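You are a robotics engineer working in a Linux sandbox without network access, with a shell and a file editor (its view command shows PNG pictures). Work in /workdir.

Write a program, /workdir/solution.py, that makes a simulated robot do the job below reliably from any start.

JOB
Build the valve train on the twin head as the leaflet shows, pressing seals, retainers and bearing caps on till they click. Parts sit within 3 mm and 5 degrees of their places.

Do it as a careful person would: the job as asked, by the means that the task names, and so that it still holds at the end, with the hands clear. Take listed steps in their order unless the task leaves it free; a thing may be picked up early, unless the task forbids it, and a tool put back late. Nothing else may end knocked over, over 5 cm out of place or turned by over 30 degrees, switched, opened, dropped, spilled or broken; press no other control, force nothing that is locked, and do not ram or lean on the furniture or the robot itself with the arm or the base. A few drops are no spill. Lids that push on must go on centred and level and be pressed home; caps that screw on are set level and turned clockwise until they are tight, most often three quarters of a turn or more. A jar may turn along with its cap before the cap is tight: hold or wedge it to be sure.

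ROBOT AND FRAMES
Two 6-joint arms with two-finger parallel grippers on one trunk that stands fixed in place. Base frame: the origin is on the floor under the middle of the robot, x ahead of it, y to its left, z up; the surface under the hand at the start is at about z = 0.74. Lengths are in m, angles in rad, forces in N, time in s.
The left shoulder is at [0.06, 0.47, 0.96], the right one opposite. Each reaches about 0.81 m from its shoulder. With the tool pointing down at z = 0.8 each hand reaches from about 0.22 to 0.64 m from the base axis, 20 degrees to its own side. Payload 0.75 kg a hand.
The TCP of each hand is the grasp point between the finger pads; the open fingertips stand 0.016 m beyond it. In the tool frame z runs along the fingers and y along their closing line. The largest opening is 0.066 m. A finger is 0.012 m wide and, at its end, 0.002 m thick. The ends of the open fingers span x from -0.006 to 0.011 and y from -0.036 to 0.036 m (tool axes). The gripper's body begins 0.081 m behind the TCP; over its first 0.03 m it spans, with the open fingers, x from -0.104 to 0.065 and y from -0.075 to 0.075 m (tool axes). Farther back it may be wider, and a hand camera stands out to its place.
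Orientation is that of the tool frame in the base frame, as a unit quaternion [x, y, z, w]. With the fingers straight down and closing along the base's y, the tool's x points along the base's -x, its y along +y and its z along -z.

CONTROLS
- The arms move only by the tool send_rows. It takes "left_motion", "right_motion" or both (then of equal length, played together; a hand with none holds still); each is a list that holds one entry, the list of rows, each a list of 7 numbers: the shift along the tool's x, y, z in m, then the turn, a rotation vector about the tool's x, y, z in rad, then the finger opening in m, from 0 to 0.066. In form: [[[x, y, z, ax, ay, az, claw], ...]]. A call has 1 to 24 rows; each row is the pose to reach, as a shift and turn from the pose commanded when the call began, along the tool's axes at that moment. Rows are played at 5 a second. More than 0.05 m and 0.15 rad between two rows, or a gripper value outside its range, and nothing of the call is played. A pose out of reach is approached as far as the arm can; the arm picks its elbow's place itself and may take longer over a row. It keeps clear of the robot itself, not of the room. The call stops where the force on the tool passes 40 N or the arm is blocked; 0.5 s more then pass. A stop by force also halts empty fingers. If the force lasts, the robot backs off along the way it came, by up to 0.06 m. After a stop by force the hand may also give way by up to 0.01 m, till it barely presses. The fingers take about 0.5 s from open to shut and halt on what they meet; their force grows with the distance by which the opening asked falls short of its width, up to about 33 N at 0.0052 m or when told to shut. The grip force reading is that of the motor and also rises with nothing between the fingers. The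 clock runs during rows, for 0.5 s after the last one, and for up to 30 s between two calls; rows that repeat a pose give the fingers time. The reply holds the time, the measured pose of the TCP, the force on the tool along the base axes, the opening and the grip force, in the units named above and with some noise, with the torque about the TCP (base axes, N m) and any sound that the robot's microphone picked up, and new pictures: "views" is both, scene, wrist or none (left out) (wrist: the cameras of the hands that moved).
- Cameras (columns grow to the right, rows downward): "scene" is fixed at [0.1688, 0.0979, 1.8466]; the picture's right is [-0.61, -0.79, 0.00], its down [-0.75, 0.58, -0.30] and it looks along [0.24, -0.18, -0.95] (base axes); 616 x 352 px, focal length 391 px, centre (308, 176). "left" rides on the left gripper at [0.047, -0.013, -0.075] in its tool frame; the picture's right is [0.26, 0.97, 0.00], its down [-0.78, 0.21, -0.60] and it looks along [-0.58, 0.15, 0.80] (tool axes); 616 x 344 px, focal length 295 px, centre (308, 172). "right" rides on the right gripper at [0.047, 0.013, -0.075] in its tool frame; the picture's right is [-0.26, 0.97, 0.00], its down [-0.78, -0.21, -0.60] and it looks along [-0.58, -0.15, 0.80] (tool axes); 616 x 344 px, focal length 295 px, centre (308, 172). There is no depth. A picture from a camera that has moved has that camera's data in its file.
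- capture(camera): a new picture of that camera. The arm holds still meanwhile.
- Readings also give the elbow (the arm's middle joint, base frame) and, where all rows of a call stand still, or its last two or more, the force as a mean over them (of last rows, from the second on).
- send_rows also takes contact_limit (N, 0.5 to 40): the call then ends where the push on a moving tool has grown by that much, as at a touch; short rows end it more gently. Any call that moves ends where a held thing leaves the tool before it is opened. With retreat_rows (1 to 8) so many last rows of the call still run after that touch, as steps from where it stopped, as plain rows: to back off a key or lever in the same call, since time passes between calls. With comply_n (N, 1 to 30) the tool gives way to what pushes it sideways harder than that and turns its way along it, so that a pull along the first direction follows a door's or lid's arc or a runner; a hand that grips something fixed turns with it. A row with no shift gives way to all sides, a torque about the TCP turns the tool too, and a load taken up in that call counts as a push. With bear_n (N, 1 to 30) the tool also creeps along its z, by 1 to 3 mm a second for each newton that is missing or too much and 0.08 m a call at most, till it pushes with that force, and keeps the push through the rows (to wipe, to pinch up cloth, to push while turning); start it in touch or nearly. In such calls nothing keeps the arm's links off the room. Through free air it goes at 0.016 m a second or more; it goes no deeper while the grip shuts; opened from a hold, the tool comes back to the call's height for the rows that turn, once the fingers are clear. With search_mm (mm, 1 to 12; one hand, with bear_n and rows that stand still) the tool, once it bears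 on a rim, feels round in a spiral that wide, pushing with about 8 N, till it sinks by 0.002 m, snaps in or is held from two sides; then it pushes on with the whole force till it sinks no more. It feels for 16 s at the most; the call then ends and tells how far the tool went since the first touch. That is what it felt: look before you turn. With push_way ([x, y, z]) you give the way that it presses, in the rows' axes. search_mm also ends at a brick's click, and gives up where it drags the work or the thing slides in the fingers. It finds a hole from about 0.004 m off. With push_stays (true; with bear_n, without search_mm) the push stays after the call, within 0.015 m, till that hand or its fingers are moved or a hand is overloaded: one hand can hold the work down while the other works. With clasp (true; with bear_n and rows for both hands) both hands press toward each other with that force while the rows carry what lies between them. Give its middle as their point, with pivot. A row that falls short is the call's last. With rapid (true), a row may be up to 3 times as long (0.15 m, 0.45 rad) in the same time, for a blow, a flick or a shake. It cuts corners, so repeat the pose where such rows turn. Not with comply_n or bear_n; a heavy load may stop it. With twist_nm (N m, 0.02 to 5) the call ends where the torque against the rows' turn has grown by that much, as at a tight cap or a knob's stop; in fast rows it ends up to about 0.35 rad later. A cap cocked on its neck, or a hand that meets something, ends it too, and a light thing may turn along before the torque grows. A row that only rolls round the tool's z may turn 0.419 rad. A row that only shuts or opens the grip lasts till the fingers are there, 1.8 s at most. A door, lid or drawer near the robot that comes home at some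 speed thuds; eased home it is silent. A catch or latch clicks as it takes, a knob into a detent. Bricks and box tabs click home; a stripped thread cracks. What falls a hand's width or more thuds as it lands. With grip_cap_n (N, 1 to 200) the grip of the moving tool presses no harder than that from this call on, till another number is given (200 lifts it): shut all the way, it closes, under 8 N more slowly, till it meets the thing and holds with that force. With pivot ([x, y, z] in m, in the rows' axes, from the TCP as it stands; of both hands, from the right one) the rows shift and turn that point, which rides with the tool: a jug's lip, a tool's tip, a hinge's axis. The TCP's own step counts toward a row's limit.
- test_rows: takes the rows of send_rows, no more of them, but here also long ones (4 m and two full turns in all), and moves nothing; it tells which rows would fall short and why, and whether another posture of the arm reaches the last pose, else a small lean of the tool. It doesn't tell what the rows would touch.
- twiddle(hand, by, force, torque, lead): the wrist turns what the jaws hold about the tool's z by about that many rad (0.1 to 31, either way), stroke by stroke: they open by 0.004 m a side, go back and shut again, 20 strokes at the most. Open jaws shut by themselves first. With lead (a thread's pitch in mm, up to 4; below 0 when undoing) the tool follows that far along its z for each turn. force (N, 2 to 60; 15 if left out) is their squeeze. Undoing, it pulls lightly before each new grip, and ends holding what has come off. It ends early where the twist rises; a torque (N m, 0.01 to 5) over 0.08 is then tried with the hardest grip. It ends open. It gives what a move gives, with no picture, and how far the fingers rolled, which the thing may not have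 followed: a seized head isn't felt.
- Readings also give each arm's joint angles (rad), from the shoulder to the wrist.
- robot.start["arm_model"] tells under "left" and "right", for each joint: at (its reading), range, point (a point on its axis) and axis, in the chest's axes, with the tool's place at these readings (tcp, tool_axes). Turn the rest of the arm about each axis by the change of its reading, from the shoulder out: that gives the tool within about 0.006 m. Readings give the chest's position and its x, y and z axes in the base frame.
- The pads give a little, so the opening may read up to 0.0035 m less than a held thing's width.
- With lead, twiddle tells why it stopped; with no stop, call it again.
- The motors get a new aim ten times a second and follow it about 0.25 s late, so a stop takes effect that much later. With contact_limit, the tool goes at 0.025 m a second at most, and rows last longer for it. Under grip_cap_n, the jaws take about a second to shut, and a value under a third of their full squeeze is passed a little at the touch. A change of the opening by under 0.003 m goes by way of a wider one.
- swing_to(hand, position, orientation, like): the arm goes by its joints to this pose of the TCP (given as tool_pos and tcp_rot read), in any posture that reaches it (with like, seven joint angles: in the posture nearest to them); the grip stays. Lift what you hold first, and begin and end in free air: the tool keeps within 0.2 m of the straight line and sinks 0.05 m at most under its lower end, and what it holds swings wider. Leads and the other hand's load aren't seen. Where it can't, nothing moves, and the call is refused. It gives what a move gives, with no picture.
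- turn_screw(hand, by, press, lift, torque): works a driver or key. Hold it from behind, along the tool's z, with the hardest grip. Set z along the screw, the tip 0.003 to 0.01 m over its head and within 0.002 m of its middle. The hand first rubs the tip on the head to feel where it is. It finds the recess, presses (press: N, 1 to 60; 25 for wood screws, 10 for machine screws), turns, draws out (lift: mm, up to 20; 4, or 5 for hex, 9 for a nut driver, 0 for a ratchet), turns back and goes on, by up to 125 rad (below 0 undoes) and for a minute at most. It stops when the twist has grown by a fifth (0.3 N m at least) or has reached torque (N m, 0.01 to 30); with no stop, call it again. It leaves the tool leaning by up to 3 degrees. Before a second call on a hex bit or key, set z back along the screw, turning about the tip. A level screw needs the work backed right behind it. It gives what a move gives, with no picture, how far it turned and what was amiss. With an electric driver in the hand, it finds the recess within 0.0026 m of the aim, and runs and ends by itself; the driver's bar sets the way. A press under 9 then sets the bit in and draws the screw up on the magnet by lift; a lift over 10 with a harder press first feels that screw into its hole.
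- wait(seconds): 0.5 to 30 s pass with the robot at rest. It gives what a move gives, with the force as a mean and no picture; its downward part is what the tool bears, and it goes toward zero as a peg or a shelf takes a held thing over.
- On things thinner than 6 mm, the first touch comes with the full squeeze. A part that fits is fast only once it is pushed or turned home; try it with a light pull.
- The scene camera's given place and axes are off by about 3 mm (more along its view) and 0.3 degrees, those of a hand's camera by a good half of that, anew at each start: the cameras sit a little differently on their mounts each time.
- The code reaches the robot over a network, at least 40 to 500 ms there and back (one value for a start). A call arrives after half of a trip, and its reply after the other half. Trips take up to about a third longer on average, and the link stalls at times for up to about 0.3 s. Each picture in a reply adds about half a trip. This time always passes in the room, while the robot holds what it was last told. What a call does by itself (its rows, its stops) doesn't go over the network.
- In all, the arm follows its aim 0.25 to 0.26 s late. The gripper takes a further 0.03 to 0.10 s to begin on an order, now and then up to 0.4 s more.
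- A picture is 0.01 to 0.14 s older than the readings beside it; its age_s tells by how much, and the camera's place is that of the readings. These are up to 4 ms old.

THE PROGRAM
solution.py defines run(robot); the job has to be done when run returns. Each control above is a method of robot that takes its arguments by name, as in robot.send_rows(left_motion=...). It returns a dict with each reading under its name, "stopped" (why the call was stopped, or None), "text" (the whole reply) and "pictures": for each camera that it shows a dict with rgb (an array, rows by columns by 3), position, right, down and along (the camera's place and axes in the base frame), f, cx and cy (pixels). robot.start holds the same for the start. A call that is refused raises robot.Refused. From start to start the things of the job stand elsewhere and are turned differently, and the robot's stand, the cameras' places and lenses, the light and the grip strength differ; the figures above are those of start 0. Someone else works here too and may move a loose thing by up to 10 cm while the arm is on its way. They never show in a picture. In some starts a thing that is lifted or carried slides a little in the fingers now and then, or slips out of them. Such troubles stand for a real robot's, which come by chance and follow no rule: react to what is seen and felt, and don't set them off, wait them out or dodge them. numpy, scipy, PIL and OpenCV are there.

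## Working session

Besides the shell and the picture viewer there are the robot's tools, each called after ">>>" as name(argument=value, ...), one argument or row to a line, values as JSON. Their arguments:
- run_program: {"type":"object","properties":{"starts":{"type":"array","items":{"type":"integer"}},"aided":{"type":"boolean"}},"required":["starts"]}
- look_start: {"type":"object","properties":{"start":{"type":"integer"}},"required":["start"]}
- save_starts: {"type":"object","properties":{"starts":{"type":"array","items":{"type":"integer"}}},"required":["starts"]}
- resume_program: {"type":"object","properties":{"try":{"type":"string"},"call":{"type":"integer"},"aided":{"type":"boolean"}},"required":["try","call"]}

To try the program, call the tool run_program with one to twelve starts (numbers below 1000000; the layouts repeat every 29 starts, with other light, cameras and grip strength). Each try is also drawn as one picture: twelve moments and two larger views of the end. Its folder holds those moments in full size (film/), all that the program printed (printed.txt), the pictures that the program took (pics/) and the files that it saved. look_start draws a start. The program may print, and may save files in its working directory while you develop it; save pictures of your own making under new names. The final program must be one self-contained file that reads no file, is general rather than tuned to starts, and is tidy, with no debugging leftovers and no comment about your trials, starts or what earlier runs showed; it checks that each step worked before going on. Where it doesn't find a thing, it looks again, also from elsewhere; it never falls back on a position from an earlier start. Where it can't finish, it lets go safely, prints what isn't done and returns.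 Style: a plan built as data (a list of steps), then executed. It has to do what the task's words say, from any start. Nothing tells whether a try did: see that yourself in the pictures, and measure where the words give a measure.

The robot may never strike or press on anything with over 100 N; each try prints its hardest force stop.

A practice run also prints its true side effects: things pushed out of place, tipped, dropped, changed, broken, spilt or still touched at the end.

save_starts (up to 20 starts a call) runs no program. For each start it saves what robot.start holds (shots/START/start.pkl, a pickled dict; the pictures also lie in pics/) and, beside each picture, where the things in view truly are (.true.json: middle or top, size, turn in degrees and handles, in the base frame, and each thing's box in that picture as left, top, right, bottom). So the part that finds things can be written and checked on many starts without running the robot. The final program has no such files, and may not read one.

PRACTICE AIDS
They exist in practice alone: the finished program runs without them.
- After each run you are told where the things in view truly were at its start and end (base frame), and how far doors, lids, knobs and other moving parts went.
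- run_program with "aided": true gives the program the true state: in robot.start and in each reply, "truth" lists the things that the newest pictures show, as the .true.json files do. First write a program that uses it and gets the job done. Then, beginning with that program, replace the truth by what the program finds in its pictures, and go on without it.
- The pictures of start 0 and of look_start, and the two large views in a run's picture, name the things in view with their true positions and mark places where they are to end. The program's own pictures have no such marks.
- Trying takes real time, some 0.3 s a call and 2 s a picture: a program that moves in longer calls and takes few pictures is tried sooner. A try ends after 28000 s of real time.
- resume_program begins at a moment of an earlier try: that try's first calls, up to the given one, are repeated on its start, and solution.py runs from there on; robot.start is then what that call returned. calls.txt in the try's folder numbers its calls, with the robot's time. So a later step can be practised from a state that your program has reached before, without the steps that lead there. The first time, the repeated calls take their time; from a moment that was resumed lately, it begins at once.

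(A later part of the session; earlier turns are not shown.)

View /workdir/v/a.png

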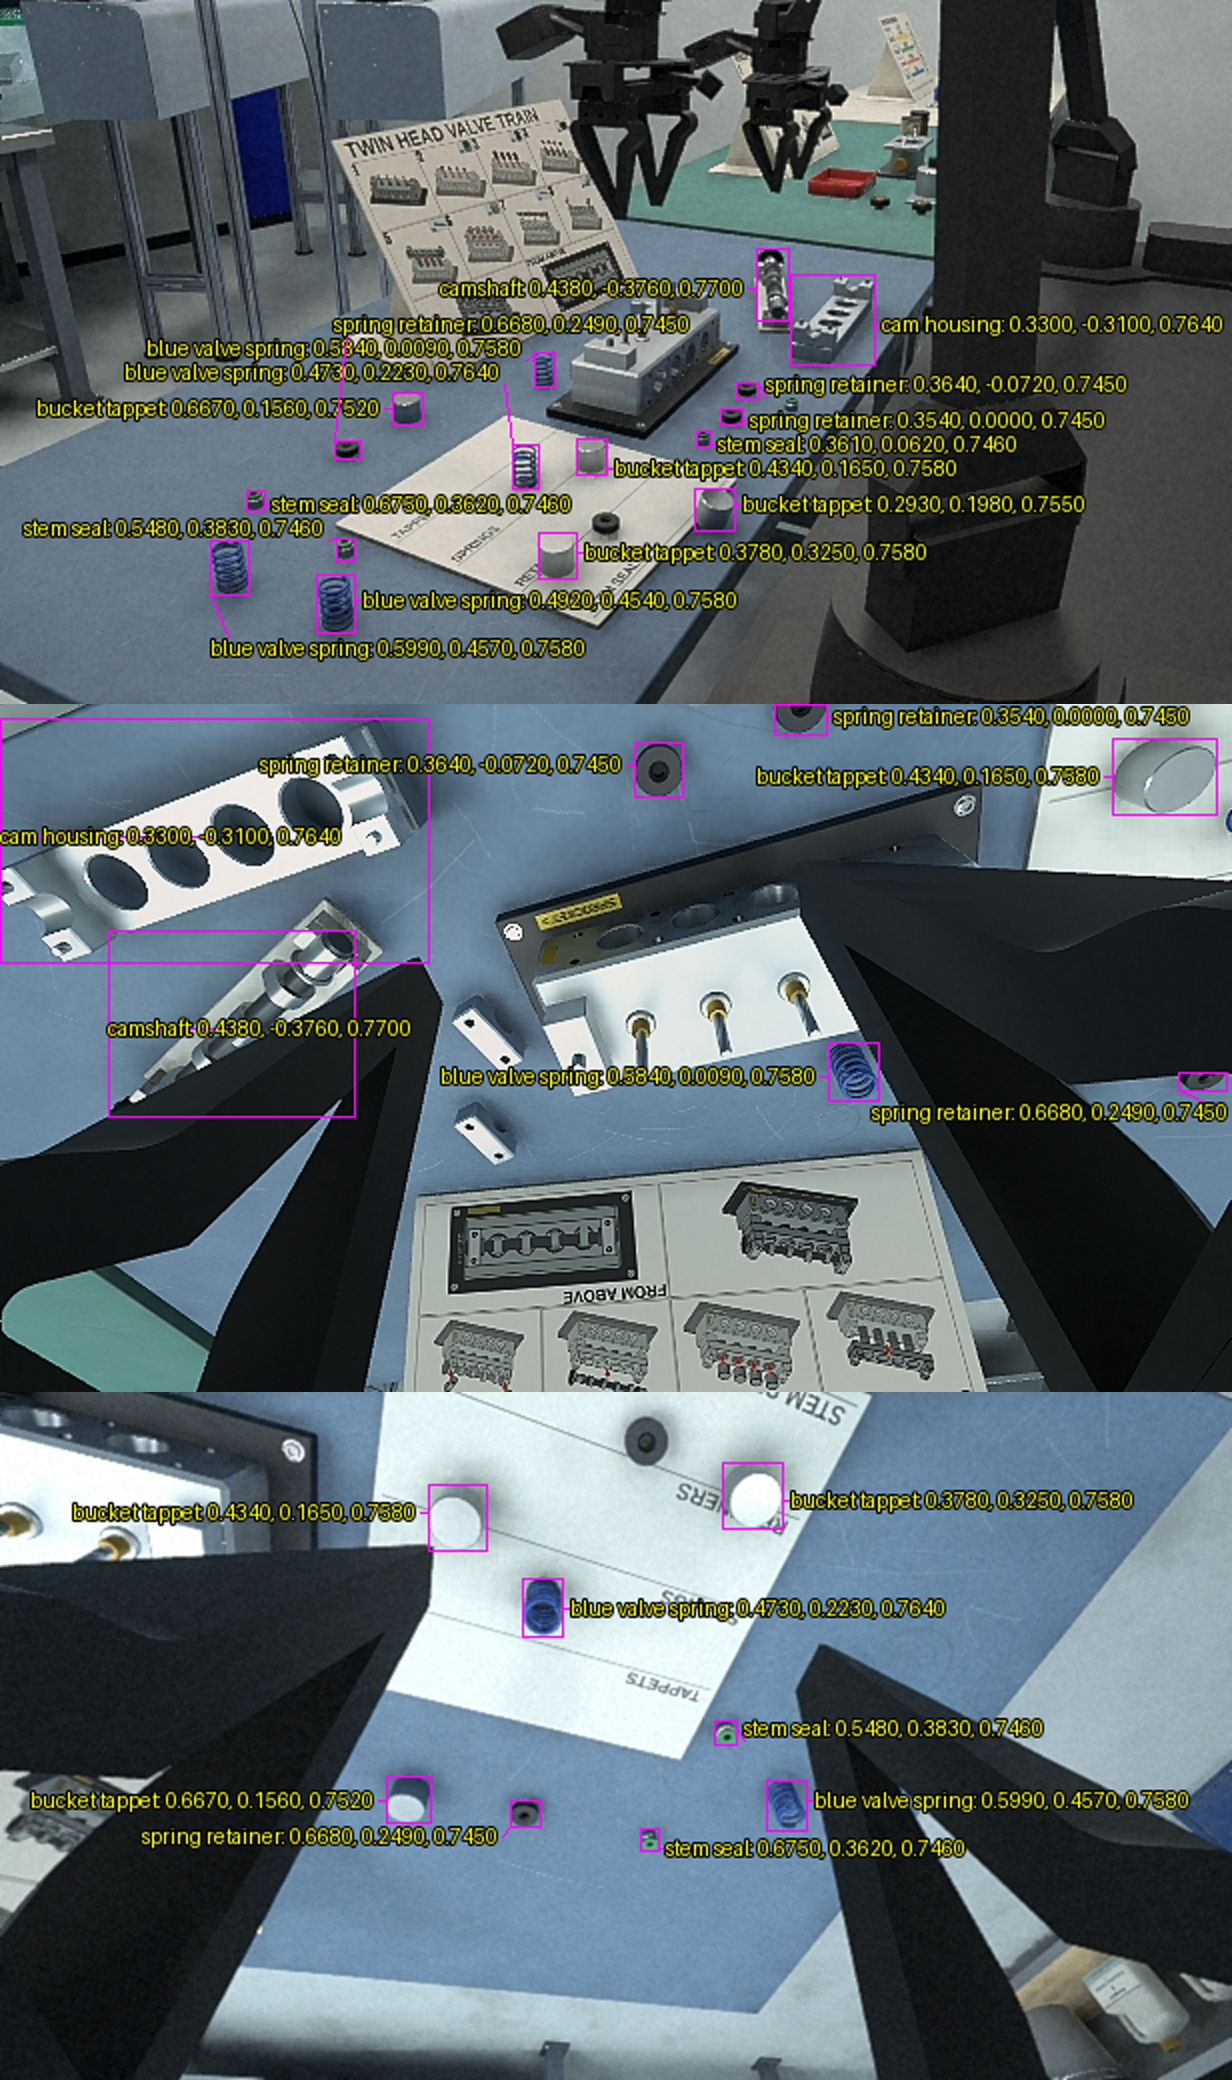

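```bash
cd /workdir; python3 -c "
import json,collections,pickle
allt=collections.defaultdict(list)
for i in range(29):
    seen={}
    for c in ['scene','left','right']:
        for t in json.load(open(f'shots/{i}/pics/000_{c}.true.json'))['things']:
            seen[(t['name'],tuple(t['centre']))]=t
    s=pickle.load(open(f'shots/{i}/start.pkl','rb'))
    print(i,dict(collections.Counter(k[0] for k in seen)), s['chest position'], s['pictures']['scene']['position'])
    for k,t in seen.items(): allt[k[0]].append((i,t))
import numpy as np
for n,l in allt.items():
    c=np.array([t['centre'] for i,t in l])
    print(n,len(l),c.min(0),c.max(0),set(tuple(t['size']) for i,t in l),collections.Counter(t['tilt'] for i,t in l))
    print('   keys',set(k for i,t in l for k in t))
for n in allt:
    if n not in ['blue valve spring','bucket tappet','stem seal','spring retainer']:
        for i,t in allt[n]: print(i,t)
"
```

```text
0 {'blue valve spring': 4, 'bucket tappet': 4, 'cam housing': 1, 'camshaft': 1, 'stem seal': 2, 'spring retainer': 4} [-0.0001, 0.0001, 0.96] [0.1688 0.0979 1.8466]
1 {'blue valve spring': 4, 'bucket tappet': 3, 'cam housing': 1, 'camshaft': 1, 'spring retainer': 4, 'stem seal': 1, 'bearing cap': 2} [0.0001, -0.0001, 0.9599] [ 0.3124 -1.0733  1.7753]
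2 {'blue valve spring': 3, 'bucket tappet': 4, 'cam housing': 1, 'camshaft': 1, 'spring retainer': 4, 'stem seal': 1, 'bearing cap': 2} [-0.0002, -0.0001, 0.9601] [-0.0133 -0.8908  1.4465]
3 {'blue valve spring': 4, 'bucket tappet': 4, 'cam housing': 1, 'camshaft': 1, 'stem seal': 3, 'spring retainer': 3} [0.0004, -0.0002, 0.9598] [0.0313 0.8874 1.2091]
4 {'blue valve spring': 4, 'bucket tappet': 4, 'cam housing': 1, 'camshaft': 1, 'stem seal': 3, 'spring retainer': 3} [0.0001, 0.0, 0.96] [-0.2721 -0.7051  1.928 ]
5 {'blue valve spring': 4, 'bucket tappet': 3, 'cam housing': 1, 'camshaft': 1, 'stem seal': 4, 'spring retainer': 3} [-0.0002, 0.0002, 0.9601] [-0.0766 -0.7568  2.0171]
6 {'blue valve spring': 4, 'bucket tappet': 4, 'cam housing': 1, 'camshaft': 1, 'stem seal': 3, 'spring retainer': 3} [-0.0, 0.0001, 0.96] [0.1543 0.845  1.5462]
7 {'blue valve spring': 4, 'bucket tappet': 4, 'cam housing': 1, 'camshaft': 1, 'spring retainer': 3, 'stem seal': 3} [0.0, -0.0001, 0.96] [0.0138 0.155  1.844 ]
8 {'blue valve spring': 4, 'bucket tappet': 4, 'cam housing': 1, 'camshaft': 1, 'stem seal': 3, 'spring retainer': 3} [0.0002, -0.0002, 0.96] [0.2554 1.0252 1.0962]
9 {'blue valve spring': 4, 'bucket tappet': 4, 'cam housing': 1, 'camshaft': 1, 'stem seal': 3, 'spring retainer': 3} [0.0001, 0.0, 0.9601] [0.0333 0.9813 1.6404]
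10 {'blue valve spring': 4, 'bucket tappet': 4, 'cam housing': 1, 'camshaft': 1, 'stem seal': 3, 'spring retainer': 3} [-0.0, -0.0, 0.96] [0.208  0.9356 1.114 ]
11 {'blue valve spring': 4, 'bucket tappet': 4, 'cam housing': 1, 'camshaft': 1, 'stem seal': 3, 'spring retainer': 3} [-0.0, -0.0, 0.9598] [0.222  1.1195 1.6229]
12 {'blue valve spring': 4, 'bucket tappet': 3, 'cam housing': 1, 'camshaft': 1, 'stem seal': 4, 'spring retainer': 3} [-0.0, 0.0001, 0.9601] [ 0.0872 -0.9119  1.5431]
13 {'blue valve spring': 4, 'bucket tappet': 4, 'cam housing': 1, 'camshaft': 1, 'stem seal': 3, 'spring retainer': 3} [0.0, -0.0001, 0.9599] [-0.1281  1.029   1.5977]
14 {'blue valve spring': 4, 'bucket tappet': 4, 'cam housing': 1, 'camshaft': 1, 'spring retainer': 2, 'stem seal': 2, 'bearing cap': 2} [-0.0002, -0.0001, 0.9598] [-0.0091  1.3936  1.9858]
15 {'blue valve spring': 4, 'bucket tappet': 4, 'cam housing': 1, 'camshaft': 1, 'stem seal': 3, 'spring retainer': 3} [0.0002, -0.0, 0.96] [0.1985 0.8241 1.4653]
16 {'blue valve spring': 4, 'bucket tappet': 4, 'cam housing': 1, 'camshaft': 1, 'stem seal': 3, 'spring retainer': 3} [-0.0001, -0.0001, 0.9598] [0.0161 1.0096 1.1718]
17 {'blue valve spring': 3, 'bucket tappet': 2, 'cam housing': 1, 'camshaft': 1, 'stem seal': 3, 'spring retainer': 3, 'bearing cap': 2, 'kitting board': 1} [-0.0, 0.0001, 0.9601] [ 0.0081 -1.0575  1.8528]
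18 {'blue valve spring': 4, 'bucket tappet': 4, 'cam housing': 1, 'camshaft': 1, 'spring retainer': 4, 'bearing cap': 2} [0.0, -0.0, 0.96] [ 0.0651 -0.5182  1.65  ]
19 {'blue valve spring': 4, 'bucket tappet': 4, 'cam housing': 1, 'camshaft': 1, 'spring retainer': 4, 'stem seal': 1, 'bearing cap': 1} [-0.0001, -0.0002, 0.96] [-0.2428 -0.7629  1.9238]
20 {'blue valve spring': 4, 'bucket tappet': 4, 'cam housing': 1, 'camshaft': 1, 'spring retainer': 4, 'stem seal': 2} [0.0001, -0.0001, 0.96] [ 0.2077 -0.8267  1.4348]
21 {'blue valve spring': 4, 'bucket tappet': 4, 'cam housing': 1, 'camshaft': 1, 'spring retainer': 3, 'stem seal': 3} [0.0002, 0.0001, 0.9599] [ 0.0791 -0.1135  1.8765]
22 {'blue valve spring': 4, 'bucket tappet': 4, 'cam housing': 1, 'camshaft': 1, 'stem seal': 3, 'spring retainer': 3} [0.0, 0.0001, 0.96] [ 0.2899 -0.8838  1.4443]
23 {'blue valve spring': 4, 'bucket tappet': 4, 'cam housing': 1, 'camshaft': 1, 'stem seal': 3, 'spring retainer': 3} [-0.0001, 0.0001, 0.96] [0.1203 0.8376 1.2923]
24 {'blue valve spring': 4, 'bucket tappet': 4, 'cam housing': 1, 'camshaft': 1, 'stem seal': 3, 'spring retainer': 3} [-0.0, 0.0001, 0.96] [0.031  0.898  1.3105]
25 {'blue valve spring': 4, 'bucket tappet': 4, 'cam housing': 1, 'camshaft': 1, 'stem seal': 3, 'spring retainer': 3} [0.0001, -0.0, 0.9599] [ 0.124  -0.9111  1.9356]
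26 {'blue valve spring': 4, 'bucket tappet': 4, 'cam housing': 1, 'camshaft': 1, 'spring retainer': 3, 'stem seal': 3} [0.0, 0.0, 0.9598] [-0.0822  0.221   2.1786]
27 {'blue valve spring': 4, 'bucket tappet': 4, 'cam housing': 1, 'camshaft': 1, 'stem seal': 3, 'spring retainer': 3} [-0.0, 0.0001, 0.9599] [0.3126 0.5999 1.7004]
28 {'blue valve spring': 4, 'bucket tappet': 4, 'cam housing': 1, 'camshaft': 1, 'stem seal': 4, 'spring retainer': 2} [0.0, -0.0001, 0.9601] [-0.1073  0.4385  1.6682]
blue valve spring 114 [ 0.213 -0.23   0.752] [0.699 0.53  0.764] {(0.024, 0.024, 0.036)} Counter({0: 107, 90: 6, 65: 1})
   keys {'centre', 'size', 'foot_top_z', 'yaw', 'box', 'name', 'tilt'}
bucket tappet 111 [ 0.208 -0.191  0.752] [0.7   0.585 0.758] {(0.03, 0.03, 0.024)} Counter({0: 98, 15: 3, 18: 3, 21: 2, 17: 2, 14: 1, 13: 1, 20: 1})
   keys {'centre', 'size', 'foot_top_z', 'yaw', 'box', 'name', 'tilt'}
cam housing 29 [ 0.25  -0.444  0.764] [ 0.358 -0.158  0.764] {(0.222, 0.052, 0.048)} Counter({0: 29})
   keys {'centre', 'size', 'foot_top_z', 'yaw', 'box', 'name', 'tilt'}
camshaft 29 [ 0.344 -0.504  0.756] [ 0.601 -0.087  0.77 ] {(0.234, 0.042, 0.042)} Counter({4: 18, 11: 11})
   keys {'centre', 'size', 'foot_top_z', 'yaw', 'box', 'name', 'tilt'}
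stem seal 78 [ 0.224 -0.233  0.746] [0.699 0.604 0.752] {(0.014, 0.014, 0.013)} Counter({0: 71, 90: 4, 180: 3})
   keys {'centre', 'size', 'foot_top_z', 'yaw', 'box', 'name', 'tilt'}
spring retainer 91 [ 0.208 -0.154  0.745] [0.712 0.546 0.751] {(0.024, 0.024, 0.011)} Counter({0: 86, 29: 1, 25: 1, 34: 1, 28: 1, 43: 1})
   keys {'centre', 'size', 'foot_top_z', 'yaw', 'box', 'name', 'tilt'}
bearing cap 11 [ 0.286 -0.572  0.749] [0.629 0.015 0.749] {(0.02, 0.052, 0.018)} Counter({0: 11})
   keys {'centre', 'size', 'foot_top_z', 'yaw', 'box', 'name', 'tilt'}
kitting board 1 [0.395 0.3   0.743] [0.395 0.3   0.743] {(0.25, 0.27, 0.006)} Counter({0: 1})
   keys {'centre', 'size', 'foot_top_z', 'yaw', 'box', 'name', 'tilt'}
0 {'name': 'cam housing', 'centre': [0.339, -0.334, 0.764], 'size': [0.222, 0.052, 0.048], 'yaw': -91.0, 'tilt': 0, 'foot_top_z': [0.74, 0.788], 'box': [30, 30, 238, 130]}
1 {'name': 'cam housing', 'centre': [0.273, -0.358, 0.764], 'size': [0.222, 0.052, 0.048], 'yaw': -96.0, 'tilt': 0, 'foot_top_z': [0.74, 0.788], 'box': [0, 15, 184, 83]}
2 {'name': 'cam housing', 'centre': [0.286, -0.262, 0.764], 'size': [0.222, 0.052, 0.048], 'yaw': 104.0, 'tilt': 0, 'foot_top_z': [0.74, 0.788], 'box': [141, 0, 268, 62]}
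3 {'name': 'cam housing', 'centre': [0.33, -0.31, 0.764], 'size': [0.222, 0.052, 0.048], 'yaw': -89.0, 'tilt': 0, 'foot_top_z': [0.74, 0.788], 'box': [0, 7, 214, 129]}
4 {'name': 'cam housing', 'centre': [0.272, -0.434, 0.764], 'size': [0.222, 0.052, 0.048], 'yaw': -90.0, 'tilt': 0, 'foot_top_z': [0.74, 0.788], 'box': [0, 0, 72, 41]}
5 {'name': 'cam housing', 'centre': [0.276, -0.408, 0.764], 'size': [0.222, 0.052, 0.048], 'yaw': 74.0, 'tilt': 0, 'foot_top_z': [0.74, 0.788], 'box': [23, 14, 219, 68]}
6 {'name': 'cam housing', 'centre': [0.293, -0.338, 0.764], 'size': [0.222, 0.052, 0.048], 'yaw': 113.0, 'tilt': 0, 'foot_top_z': [0.74, 0.788], 'box': [48, 0, 224, 134]}
7 {'name': 'cam housing', 'centre': [0.319, -0.403, 0.764], 'size': [0.222, 0.052, 0.048], 'yaw': -87.0, 'tilt': 0, 'foot_top_z': [0.74, 0.788], 'box': [0, 7, 115, 98]}
8 {'name': 'cam housing', 'centre': [0.265, -0.373, 0.764], 'size': [0.222, 0.052, 0.048], 'yaw': -88.0, 'tilt': 0, 'foot_top_z': [0.74, 0.788], 'box': [0, 0, 78, 31]}
9 {'name': 'cam housing', 'centre': [0.341, -0.348, 0.764], 'size': [0.222, 0.052, 0.048], 'yaw': 104.0, 'tilt': 0, 'foot_top_z': [0.74, 0.788], 'box': [0, 10, 165, 154]}
10 {'name': 'cam housing', 'centre': [0.333, -0.315, 0.764], 'size': [0.222, 0.052, 0.048], 'yaw': -73.0, 'tilt': 0, 'foot_top_z': [0.74, 0.788], 'box': [0, 0, 174, 136]}
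11 {'name': 'cam housing', 'centre': [0.339, -0.311, 0.764], 'size': [0.222, 0.052, 0.048], 'yaw': -70.0, 'tilt': 0, 'foot_top_z': [0.74, 0.788], 'box': [67, 32, 216, 161]}
12 {'name': 'cam housing', 'centre': [0.358, -0.312, 0.764], 'size': [0.222, 0.052, 0.048], 'yaw': -86.0, 'tilt': 0, 'foot_top_z': [0.74, 0.788], 'box': [80, 22, 278, 126]}
13 {'name': 'cam housing', 'centre': [0.328, -0.265, 0.764], 'size': [0.222, 0.052, 0.048], 'yaw': 80.0, 'tilt': 0, 'foot_top_z': [0.74, 0.788], 'box': [20, 1, 266, 70]}
14 {'name': 'cam housing', 'centre': [0.295, -0.309, 0.764], 'size': [0.222, 0.052, 0.048], 'yaw': -102.0, 'tilt': 0, 'foot_top_z': [0.74, 0.788], 'box': [0, 0, 135, 55]}
15 {'name': 'cam housing', 'centre': [0.358, -0.351, 0.764], 'size': [0.222, 0.052, 0.048], 'yaw': -96.0, 'tilt': 0, 'foot_top_z': [0.74, 0.788], 'box': [90, 94, 252, 160]}
16 {'name': 'cam housing', 'centre': [0.272, -0.326, 0.764], 'size': [0.222, 0.052, 0.048], 'yaw': 91.0, 'tilt': 0, 'foot_top_z': [0.74, 0.788], 'box': [0, 0, 99, 31]}
17 {'name': 'cam housing', 'centre': [0.305, -0.281, 0.764], 'size': [0.222, 0.052, 0.048], 'yaw': -91.0, 'tilt': 0, 'foot_top_z': [0.74, 0.788], 'box': [0, 0, 219, 66]}
18 {'name': 'cam housing', 'centre': [0.298, -0.266, 0.764], 'size': [0.222, 0.052, 0.048], 'yaw': -74.0, 'tilt': 0, 'foot_top_z': [0.74, 0.788], 'box': [0, 0, 129, 100]}
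19 {'name': 'cam housing', 'centre': [0.333, -0.444, 0.764], 'size': [0.222, 0.052, 0.048], 'yaw': 87.0, 'tilt': 0, 'foot_top_z': [0.74, 0.788], 'box': [0, 38, 157, 122]}
20 {'name': 'cam housing', 'centre': [0.259, -0.331, 0.764], 'size': [0.222, 0.052, 0.048], 'yaw': -81.0, 'tilt': 0, 'foot_top_z': [0.74, 0.788], 'box': [28, 2, 195, 118]}
21 {'name': 'cam housing', 'centre': [0.25, -0.291, 0.764], 'size': [0.222, 0.052, 0.048], 'yaw': -94.0, 'tilt': 0, 'foot_top_z': [0.74, 0.788]}
22 {'name': 'cam housing', 'centre': [0.293, -0.411, 0.764], 'size': [0.222, 0.052, 0.048], 'yaw': -101.0, 'tilt': 0, 'foot_top_z': [0.74, 0.788], 'box': [0, 81, 160, 131]}
23 {'name': 'cam housing', 'centre': [0.345, -0.396, 0.764], 'size': [0.222, 0.052, 0.048], 'yaw': -80.0, 'tilt': 0, 'foot_top_z': [0.74, 0.788], 'box': [48, 53, 196, 152]}
24 {'name': 'cam housing', 'centre': [0.281, -0.376, 0.764], 'size': [0.222, 0.052, 0.048], 'yaw': 66.0, 'tilt': 0, 'foot_top_z': [0.74, 0.788], 'box': [0, 2, 103, 81]}
25 {'name': 'cam housing', 'centre': [0.358, -0.388, 0.764], 'size': [0.222, 0.052, 0.048], 'yaw': 80.0, 'tilt': 0, 'foot_top_z': [0.74, 0.788], 'box': [0, 58, 208, 121]}
26 {'name': 'cam housing', 'centre': [0.292, -0.38, 0.764], 'size': [0.222, 0.052, 0.048], 'yaw': 70.0, 'tilt': 0, 'foot_top_z': [0.74, 0.788], 'box': [67, 0, 206, 28]}
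27 {'name': 'cam housing', 'centre': [0.332, -0.158, 0.764], 'size': [0.222, 0.052, 0.048], 'yaw': -81.0, 'tilt': 0, 'foot_top_z': [0.74, 0.788], 'box': [159, 0, 344, 111]}
28 {'name': 'cam housing', 'centre': [0.322, -0.299, 0.764], 'size': [0.222, 0.052, 0.048], 'yaw': -97.0, 'tilt': 0, 'foot_top_z': [0.74, 0.788], 'box': [0, 11, 188, 85]}
0 {'name': 'camshaft', 'centre': [0.445, -0.361, 0.77], 'size': [0.234, 0.042, 0.042], 'yaw': -102.0, 'tilt': 4, 'foot_top_z': [0.748, 0.792], 'box': [67, 152, 251, 185]}
1 {'name': 'camshaft', 'centre': [0.392, -0.387, 0.77], 'size': [0.234, 0.042, 0.042], 'yaw': -74.0, 'tilt': 4, 'foot_top_z': [0.748, 0.792], 'box': [51, 97, 180, 178]}
2 {'name': 'camshaft', 'centre': [0.446, -0.504, 0.77], 'size': [0.234, 0.042, 0.042], 'yaw': -112.0, 'tilt': 4, 'foot_top_z': [0.748, 0.792], 'box': [19, 152, 217, 187]}
3 {'name': 'camshaft', 'centre': [0.438, -0.376, 0.77], 'size': [0.234, 0.042, 0.042], 'yaw': -68.0, 'tilt': 4, 'foot_top_z': [0.748, 0.792], 'box': [54, 113, 177, 206]}
4 {'name': 'camshaft', 'centre': [0.564, -0.291, 0.756], 'size': [0.234, 0.042, 0.042], 'yaw': 91.0, 'tilt': 11, 'foot_top_z': [0.727, 0.785], 'box': [145, 180, 277, 223]}
5 {'name': 'camshaft', 'centre': [0.385, -0.429, 0.77], 'size': [0.234, 0.042, 0.042], 'yaw': -87.0, 'tilt': 4, 'foot_top_z': [0.748, 0.792], 'box': [73, 93, 228, 154]}
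6 {'name': 'camshaft', 'centre': [0.531, -0.087, 0.756], 'size': [0.234, 0.042, 0.042], 'yaw': 87.0, 'tilt': 11, 'foot_top_z': [0.727, 0.785], 'box': [305, 167, 447, 201]}
7 {'name': 'camshaft', 'centre': [0.455, -0.359, 0.77], 'size': [0.234, 0.042, 0.042], 'yaw': -102.0, 'tilt': 4, 'foot_top_z': [0.748, 0.792], 'box': [7, 150, 160, 182]}
8 {'name': 'camshaft', 'centre': [0.403, -0.278, 0.77], 'size': [0.234, 0.042, 0.042], 'yaw': -99.0, 'tilt': 4, 'foot_top_z': [0.748, 0.792], 'box': [2, 104, 216, 145]}
9 {'name': 'camshaft', 'centre': [0.488, -0.383, 0.77], 'size': [0.234, 0.042, 0.042], 'yaw': -106.0, 'tilt': 4, 'foot_top_z': [0.748, 0.792], 'box': [13, 180, 165, 211]}
10 {'name': 'camshaft', 'centre': [0.448, -0.382, 0.77], 'size': [0.234, 0.042, 0.042], 'yaw': -93.0, 'tilt': 4, 'foot_top_z': [0.748, 0.792], 'box': [3, 143, 173, 193]}
11 {'name': 'camshaft', 'centre': [0.566, -0.428, 0.756], 'size': [0.234, 0.042, 0.042], 'yaw': 73.0, 'tilt': 11, 'foot_top_z': [0.727, 0.785], 'box': [134, 219, 222, 243]}
12 {'name': 'camshaft', 'centre': [0.442, -0.43, 0.77], 'size': [0.234, 0.042, 0.042], 'yaw': -90.0, 'tilt': 4, 'foot_top_z': [0.748, 0.792], 'box': [40, 135, 177, 186]}
13 {'name': 'camshaft', 'centre': [0.475, -0.281, 0.77], 'size': [0.234, 0.042, 0.042], 'yaw': -116.0, 'tilt': 4, 'foot_top_z': [0.748, 0.792], 'box': [91, 123, 287, 186]}
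14 {'name': 'camshaft', 'centre': [0.575, -0.268, 0.756], 'size': [0.234, 0.042, 0.042], 'yaw': -3.0, 'tilt': 11, 'foot_top_z': [0.727, 0.785], 'box': [139, 142, 223, 267]}
15 {'name': 'camshaft', 'centre': [0.516, -0.291, 0.756], 'size': [0.234, 0.042, 0.042], 'yaw': -94.0, 'tilt': 11, 'foot_top_z': [0.727, 0.785], 'box': [214, 176, 318, 209]}
16 {'name': 'camshaft', 'centre': [0.388, -0.204, 0.77], 'size': [0.234, 0.042, 0.042], 'yaw': -87.0, 'tilt': 4, 'foot_top_z': [0.748, 0.792], 'box': [84, 40, 281, 119]}
17 {'name': 'camshaft', 'centre': [0.601, -0.403, 0.756], 'size': [0.234, 0.042, 0.042], 'yaw': 111.0, 'tilt': 11, 'foot_top_z': [0.727, 0.785], 'box': [115, 190, 211, 248]}
18 {'name': 'camshaft', 'centre': [0.541, -0.187, 0.756], 'size': [0.234, 0.042, 0.042], 'yaw': -77.0, 'tilt': 11, 'foot_top_z': [0.727, 0.785], 'box': [140, 160, 287, 239]}
19 {'name': 'camshaft', 'centre': [0.436, -0.447, 0.77], 'size': [0.234, 0.042, 0.042], 'yaw': -79.0, 'tilt': 4, 'foot_top_z': [0.748, 0.792], 'box': [39, 116, 176, 191]}
20 {'name': 'camshaft', 'centre': [0.407, -0.272, 0.77], 'size': [0.234, 0.042, 0.042], 'yaw': -65.0, 'tilt': 4, 'foot_top_z': [0.748, 0.792], 'box': [167, 100, 258, 200]}
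21 {'name': 'camshaft', 'centre': [0.39, -0.375, 0.77], 'size': [0.234, 0.042, 0.042], 'yaw': -103.0, 'tilt': 4, 'foot_top_z': [0.748, 0.792], 'box': [0, 86, 203, 122]}
22 {'name': 'camshaft', 'centre': [0.344, -0.255, 0.756], 'size': [0.234, 0.042, 0.042], 'yaw': -180.0, 'tilt': 11, 'foot_top_z': [0.727, 0.785], 'box': [131, 21, 228, 185]}
23 {'name': 'camshaft', 'centre': [0.526, -0.338, 0.756], 'size': [0.234, 0.042, 0.042], 'yaw': 103.0, 'tilt': 11, 'foot_top_z': [0.727, 0.785], 'box': [167, 153, 275, 208]}
24 {'name': 'camshaft', 'centre': [0.575, -0.313, 0.756], 'size': [0.234, 0.042, 0.042], 'yaw': 88.0, 'tilt': 11, 'foot_top_z': [0.727, 0.785], 'box': [152, 197, 252, 228]}
25 {'name': 'camshaft', 'centre': [0.558, -0.319, 0.756], 'size': [0.234, 0.042, 0.042], 'yaw': 87.0, 'tilt': 11, 'foot_top_z': [0.727, 0.785], 'box': [152, 194, 304, 217]}
26 {'name': 'camshaft', 'centre': [0.445, -0.422, 0.77], 'size': [0.234, 0.042, 0.042], 'yaw': -80.0, 'tilt': 4, 'foot_top_z': [0.748, 0.792], 'box': [21, 93, 208, 179]}
27 {'name': 'camshaft', 'centre': [0.48, -0.36, 0.77], 'size': [0.234, 0.042, 0.042], 'yaw': -99.0, 'tilt': 4, 'foot_top_z': [0.748, 0.792], 'box': [81, 166, 234, 187]}
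28 {'name': 'camshaft', 'centre': [0.438, -0.386, 0.77], 'size': [0.234, 0.042, 0.042], 'yaw': -86.0, 'tilt': 4, 'foot_top_z': [0.748, 0.792], 'box': [0, 134, 149, 198]}
1 {'name': 'bearing cap', 'centre': [0.543, -0.185, 0.749], 'size': [0.02, 0.052, 0.018], 'yaw': -175.0, 'tilt': 0, 'foot_top_z': [0.74, 0.758], 'box': [260, 175, 291, 194]}
1 {'name': 'bearing cap', 'centre': [0.541, -0.329, 0.749], 'size': [0.02, 0.052, 0.018], 'yaw': 89.0, 'tilt': 0, 'foot_top_z': [0.74, 0.758]}
2 {'name': 'bearing cap', 'centre': [0.539, -0.325, 0.749], 'size': [0.02, 0.052, 0.018], 'yaw': 39.0, 'tilt': 0, 'foot_top_z': [0.74, 0.758], 'box': [263, 168, 292, 203]}
2 {'name': 'bearing cap', 'centre': [0.329, -0.572, 0.749], 'size': [0.02, 0.052, 0.018], 'yaw': 106.0, 'tilt': 0, 'foot_top_z': [0.74, 0.758], 'box': [0, 79, 56, 125]}
14 {'name': 'bearing cap', 'centre': [0.556, 0.015, 0.749], 'size': [0.02, 0.052, 0.018], 'yaw': 134.0, 'tilt': 0, 'foot_top_z': [0.74, 0.758], 'box': [347, 151, 386, 184]}
14 {'name': 'bearing cap', 'centre': [0.286, -0.147, 0.749], 'size': [0.02, 0.052, 0.018], 'yaw': -46.0, 'tilt': 0, 'foot_top_z': [0.74, 0.758]}
17 {'name': 'bearing cap', 'centre': [0.573, -0.117, 0.749], 'size': [0.02, 0.052, 0.018], 'yaw': 48.0, 'tilt': 0, 'foot_top_z': [0.74, 0.758], 'box': [301, 165, 329, 199]}
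17 {'name': 'bearing cap', 'centre': [0.286, -0.079, 0.749], 'size': [0.02, 0.052, 0.018], 'yaw': 105.0, 'tilt': 0, 'foot_top_z': [0.74, 0.758]}
18 {'name': 'bearing cap', 'centre': [0.629, -0.319, 0.749], 'size': [0.02, 0.052, 0.018], 'yaw': 91.0, 'tilt': 0, 'foot_top_z': [0.74, 0.758]}
18 {'name': 'bearing cap', 'centre': [0.55, -0.02, 0.749], 'size': [0.02, 0.052, 0.018], 'yaw': 155.0, 'tilt': 0, 'foot_top_z': [0.74, 0.758], 'box': [309, 167, 349, 191]}
19 {'name': 'bearing cap', 'centre': [0.559, -0.322, 0.749], 'size': [0.02, 0.052, 0.018], 'yaw': 148.0, 'tilt': 0, 'foot_top_z': [0.74, 0.758], 'box': [215, 180, 243, 200]}
17 {'name': 'kitting board', 'centre': [0.395, 0.3, 0.743], 'size': [0.25, 0.27, 0.006], 'yaw': -90.0, 'tilt': 0, 'foot_top_z': [0.74, 0.746], 'box': [540, 0, 616, 92]}
```

```bash
cd /workdir; python3 -c "
import cv2,numpy as np
ims=[cv2.imread(f'shots/{i}/pics/000_scene.png') for i in range(29)]
for i,im in enumerate(ims): cv2.putText(im,str(i),(5,25),0,0.9,(0,255,255),2)
ims.append(ims[0]*0)
cv2.imwrite('v/a.png',np.vstack([np.hstack(ims[i:i+3]) for i in range(6,18,3)]))
cv2.imwrite('v/b.png',np.vstack([np.hstack(ims[i:i+3]) for i in range(18,30,3)]))
"
```

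```text
(no output)
```

View /workdir/v/a.png

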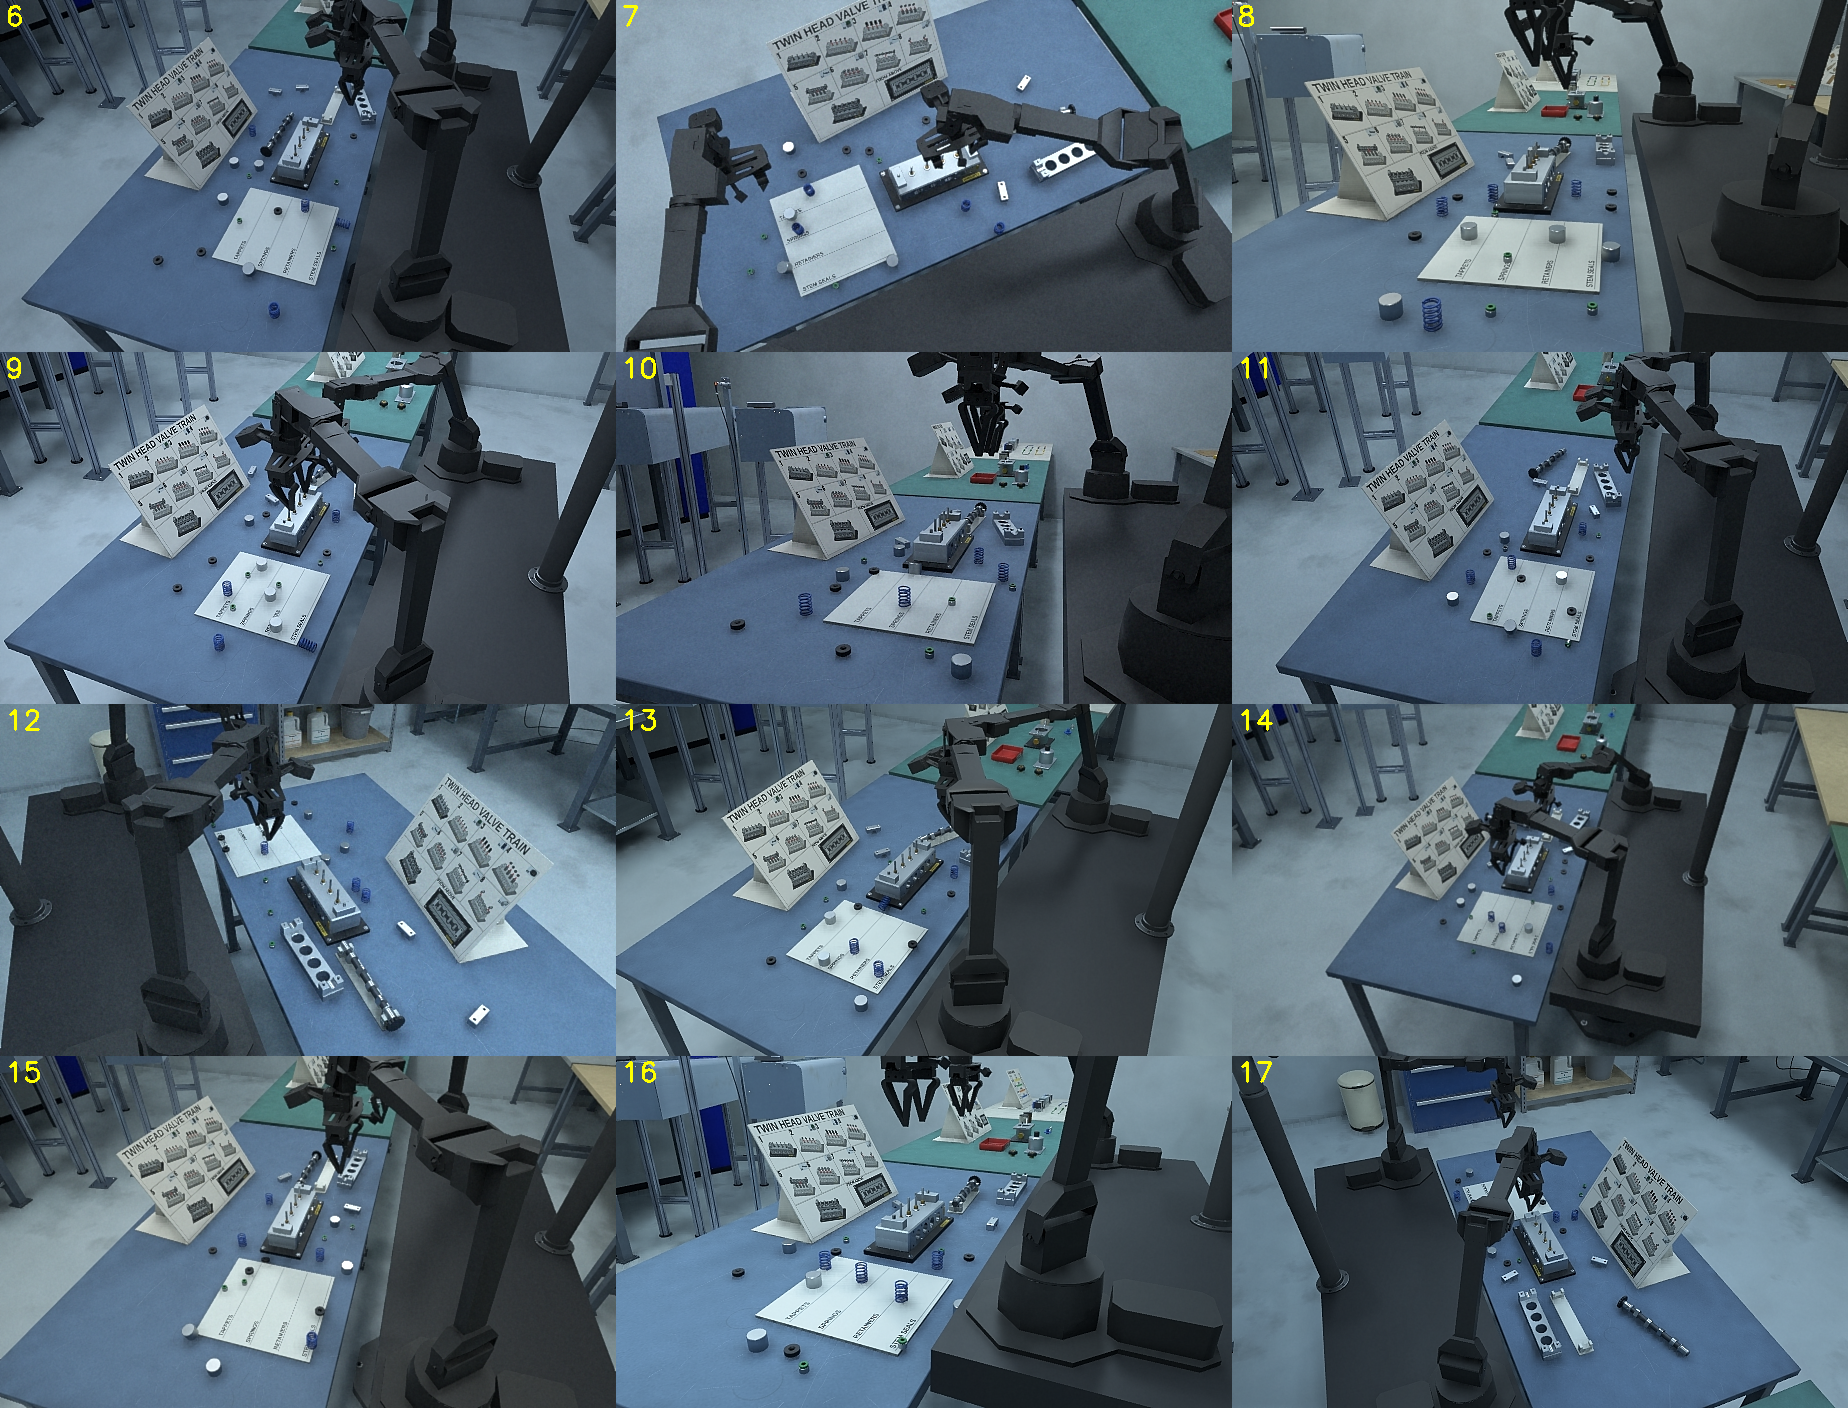

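View /workdir/v/b.png

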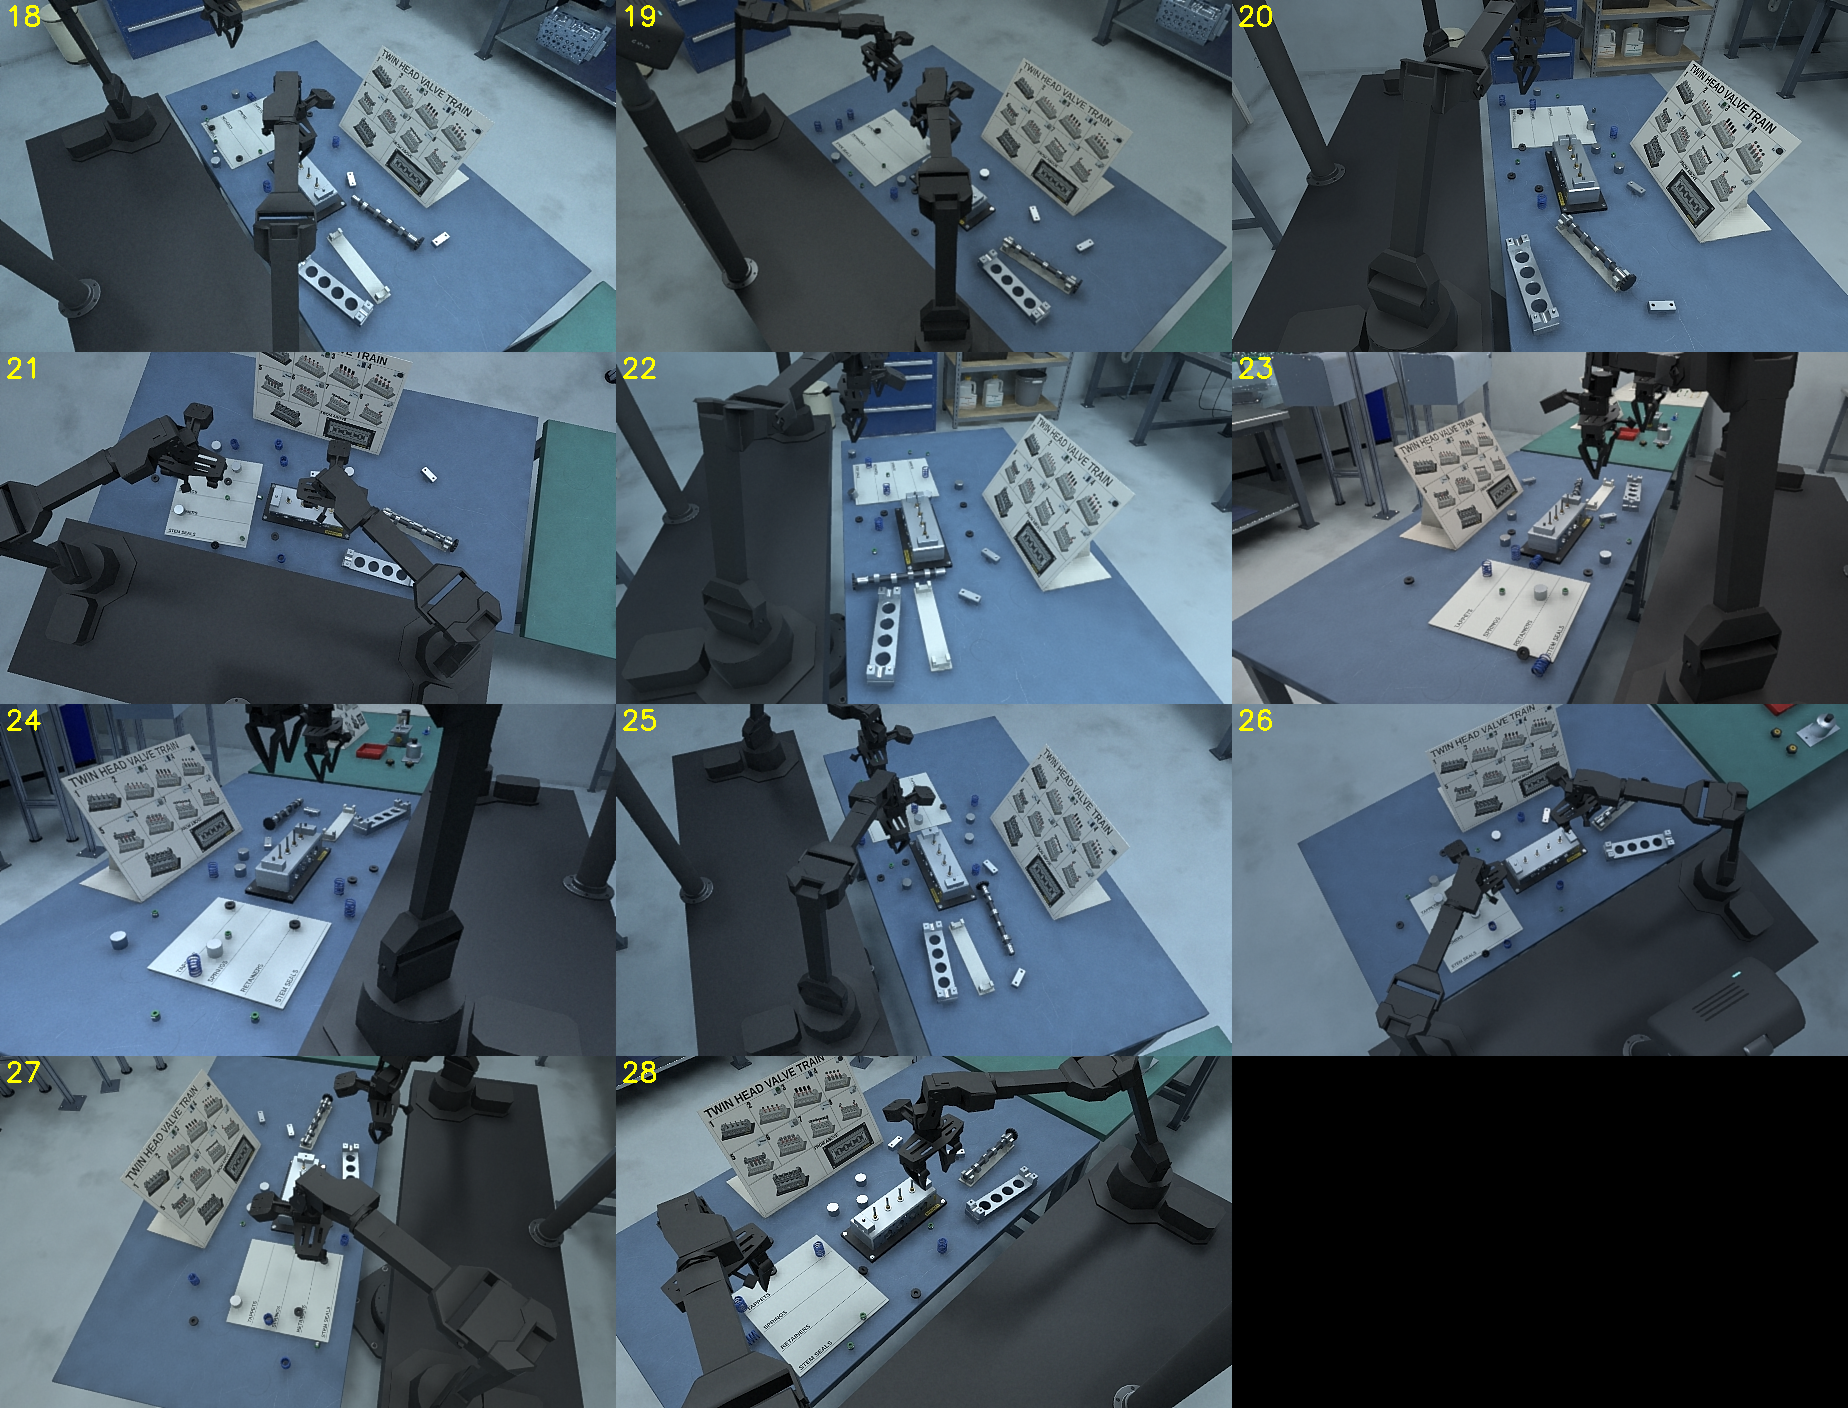

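```bash
mkdir -p /workdir/dev && cd /workdir && cat > dev/xlib.py <<'EOF'
import numpy as np, pickle, time, cv2
from scipy.spatial.transform import Rotation as Rot
def rv(v): return Rot.from_rotvec(np.asarray(v,float)).as_matrix()
def tovec(R): return Rot.from_matrix(R).as_rotvec()
DOWN=np.diag([-1.,1,-1])
SH={'left':np.array([.06,.47,.96]),'right':np.array([.06,-.47,.96])}
def ori(az,tilt=0,roll=0):
    "tool leaning outward toward azimuth az by tilt (deg), rolled about its z"
    return rv([0,0,np.radians(az)])@rv([0,-np.radians(tilt),0])@DOWN@rv([0,0,np.radians(roll)])
def azim(h,p): d=np.asarray(p)-SH[h]; return np.degrees(np.arctan2(d[1],d[0]))
LOG=[]
class X:
    def __init__(s,robot):
        s.r=robot; s.last=robot.start; s.cmd={}; s.claw={}
        for h in SH:
            s.cmd[h]=s.pose(h); s.claw[h]=min(.066,s.last[h+'_finger_gap'])
        s.rec('start',robot.start)
    def pose(s,h): return np.array(s.last[h+'_tool_pos']),Rot.from_quat(s.last[h+'_tcp_rot']).as_matrix()
    def rec(s,tag,r):
        if 'left_tool_pos' in r or 'right_tool_pos' in r: s.last={**s.last,**r}
        LOG.append((tag,r,dict(s.cmd)))
        return r
    def save(s): pickle.dump(LOG,open('log.pkl','wb'))
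    def show(s,h,tag=''):
        p,R=s.pose(h); c,C=s.cmd[h]
        print(tag,h,'t',s.last['time'],'pos',p,'err mm',np.round((p-c)*1e3,1),'rot',np.round(np.degrees(tovec(R@C.T)),1),'F',s.last[h+'_wrist_force'],'gap',s.last[h+'_finger_gap'],s.last[h+'_grip_force'],'stop',s.last.get('stopped'))
    def move(s,h,p=None,R=None,claw=None,step=.04,hold=0,views=None,**kw):
        c,C=s.cmd[h]; p=c if p is None else np.asarray(p,float); R=C if R is None else R
        if claw is not None: s.claw[h]=claw
        while True:
            c,C=s.cmd[h]
            d=C.T@(p-c); a=tovec(C.T@R)
            n=max(1,int(np.ceil(max(np.linalg.norm(d)/step,np.linalg.norm(a)/.13)-1e-9)))
            m=min(n,24-hold)
            rows=[[*map(float,d*(i+1)/n),*map(float,a*(i+1)/n),float(s.claw[h])] for i in range(m)]
            rows+=[rows[-1]]*hold
            k=dict(kw)
            if views and m==n: k['views']=views
            r=s.r.send_rows(**{h+'_motion':[rows]},**k)
            s.cmd[h]=(c+C@d*m/n,C@rv(a*m/n))
            s.rec('move',r)
            if r['stopped']:
                s.cmd[h]=s.pose(h); return r
            if m==n: return r
    def swing(s,h,p,R,**kw):
        r=s.r.swing_to(hand=h,position=[float(x) for x in p],orientation=[float(x) for x in Rot.from_matrix(R).as_quat()],**kw)
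        s.cmd[h]=(np.array(p,float),R); return s.rec('swing',r)
    def cap(s,c): return s.rec('cap',s.r.capture(camera=c))
EOF
cat > solution.py <<'EOF'
import sys; sys.path.insert(0,'/workdir/dev')
EOF
cat dev/xlib.py > solution.py; cat >> solution.py <<'EOF'
def run(robot):
    import os; print(os.getcwd(), os.listdir('.'), os.cpu_count(), os.path.exists('/workdir/dev'))
    x=X(robot)
    t=time.time()
    r=x.move('left',[.3,.35,1.05]); print(r['text']); print({k:v for k,v in r.items() if k not in('text','pictures')}); x.show('left')
    r=x.move('right',[.42,-.14,1.0],ori(20,25),views='wrist'); x.show('right'); print(time.time()-t)
    for p,az,tl in [([.55,-.09,.98],10,30),([.56,-.03,.98],10,35),([.55,-.09,.88],10,25),([.57,-.02,.88],15,30)]:
        r=x.move('right',p,ori(az,tl),views='wrist'); x.show('right'); print(time.time()-t)
    x.move('right',[.42,-.14,1.0],ori(20,25))
    r=x.move('right',[.3,-.35,1.05],ori(0,0)); x.show('right')
    for p,az,tl in [([.42,.14,1.0],-10,25),([.55,.1,.98],-10,30),([.56,.03,.98],-10,35),([.55,.09,.88],-10,25),([.57,.04,.88],-15,30),([.45,.05,.93],-10,15),([.42,.05,.9],-10,10)]:
        r=x.move('left',p,ori(az,tl),views='wrist'); x.show('left'); print(time.time()-t)
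    r=x.cap('scene'); print(r['text'])
    x.save()
EOF
```

```text
(no output)
```

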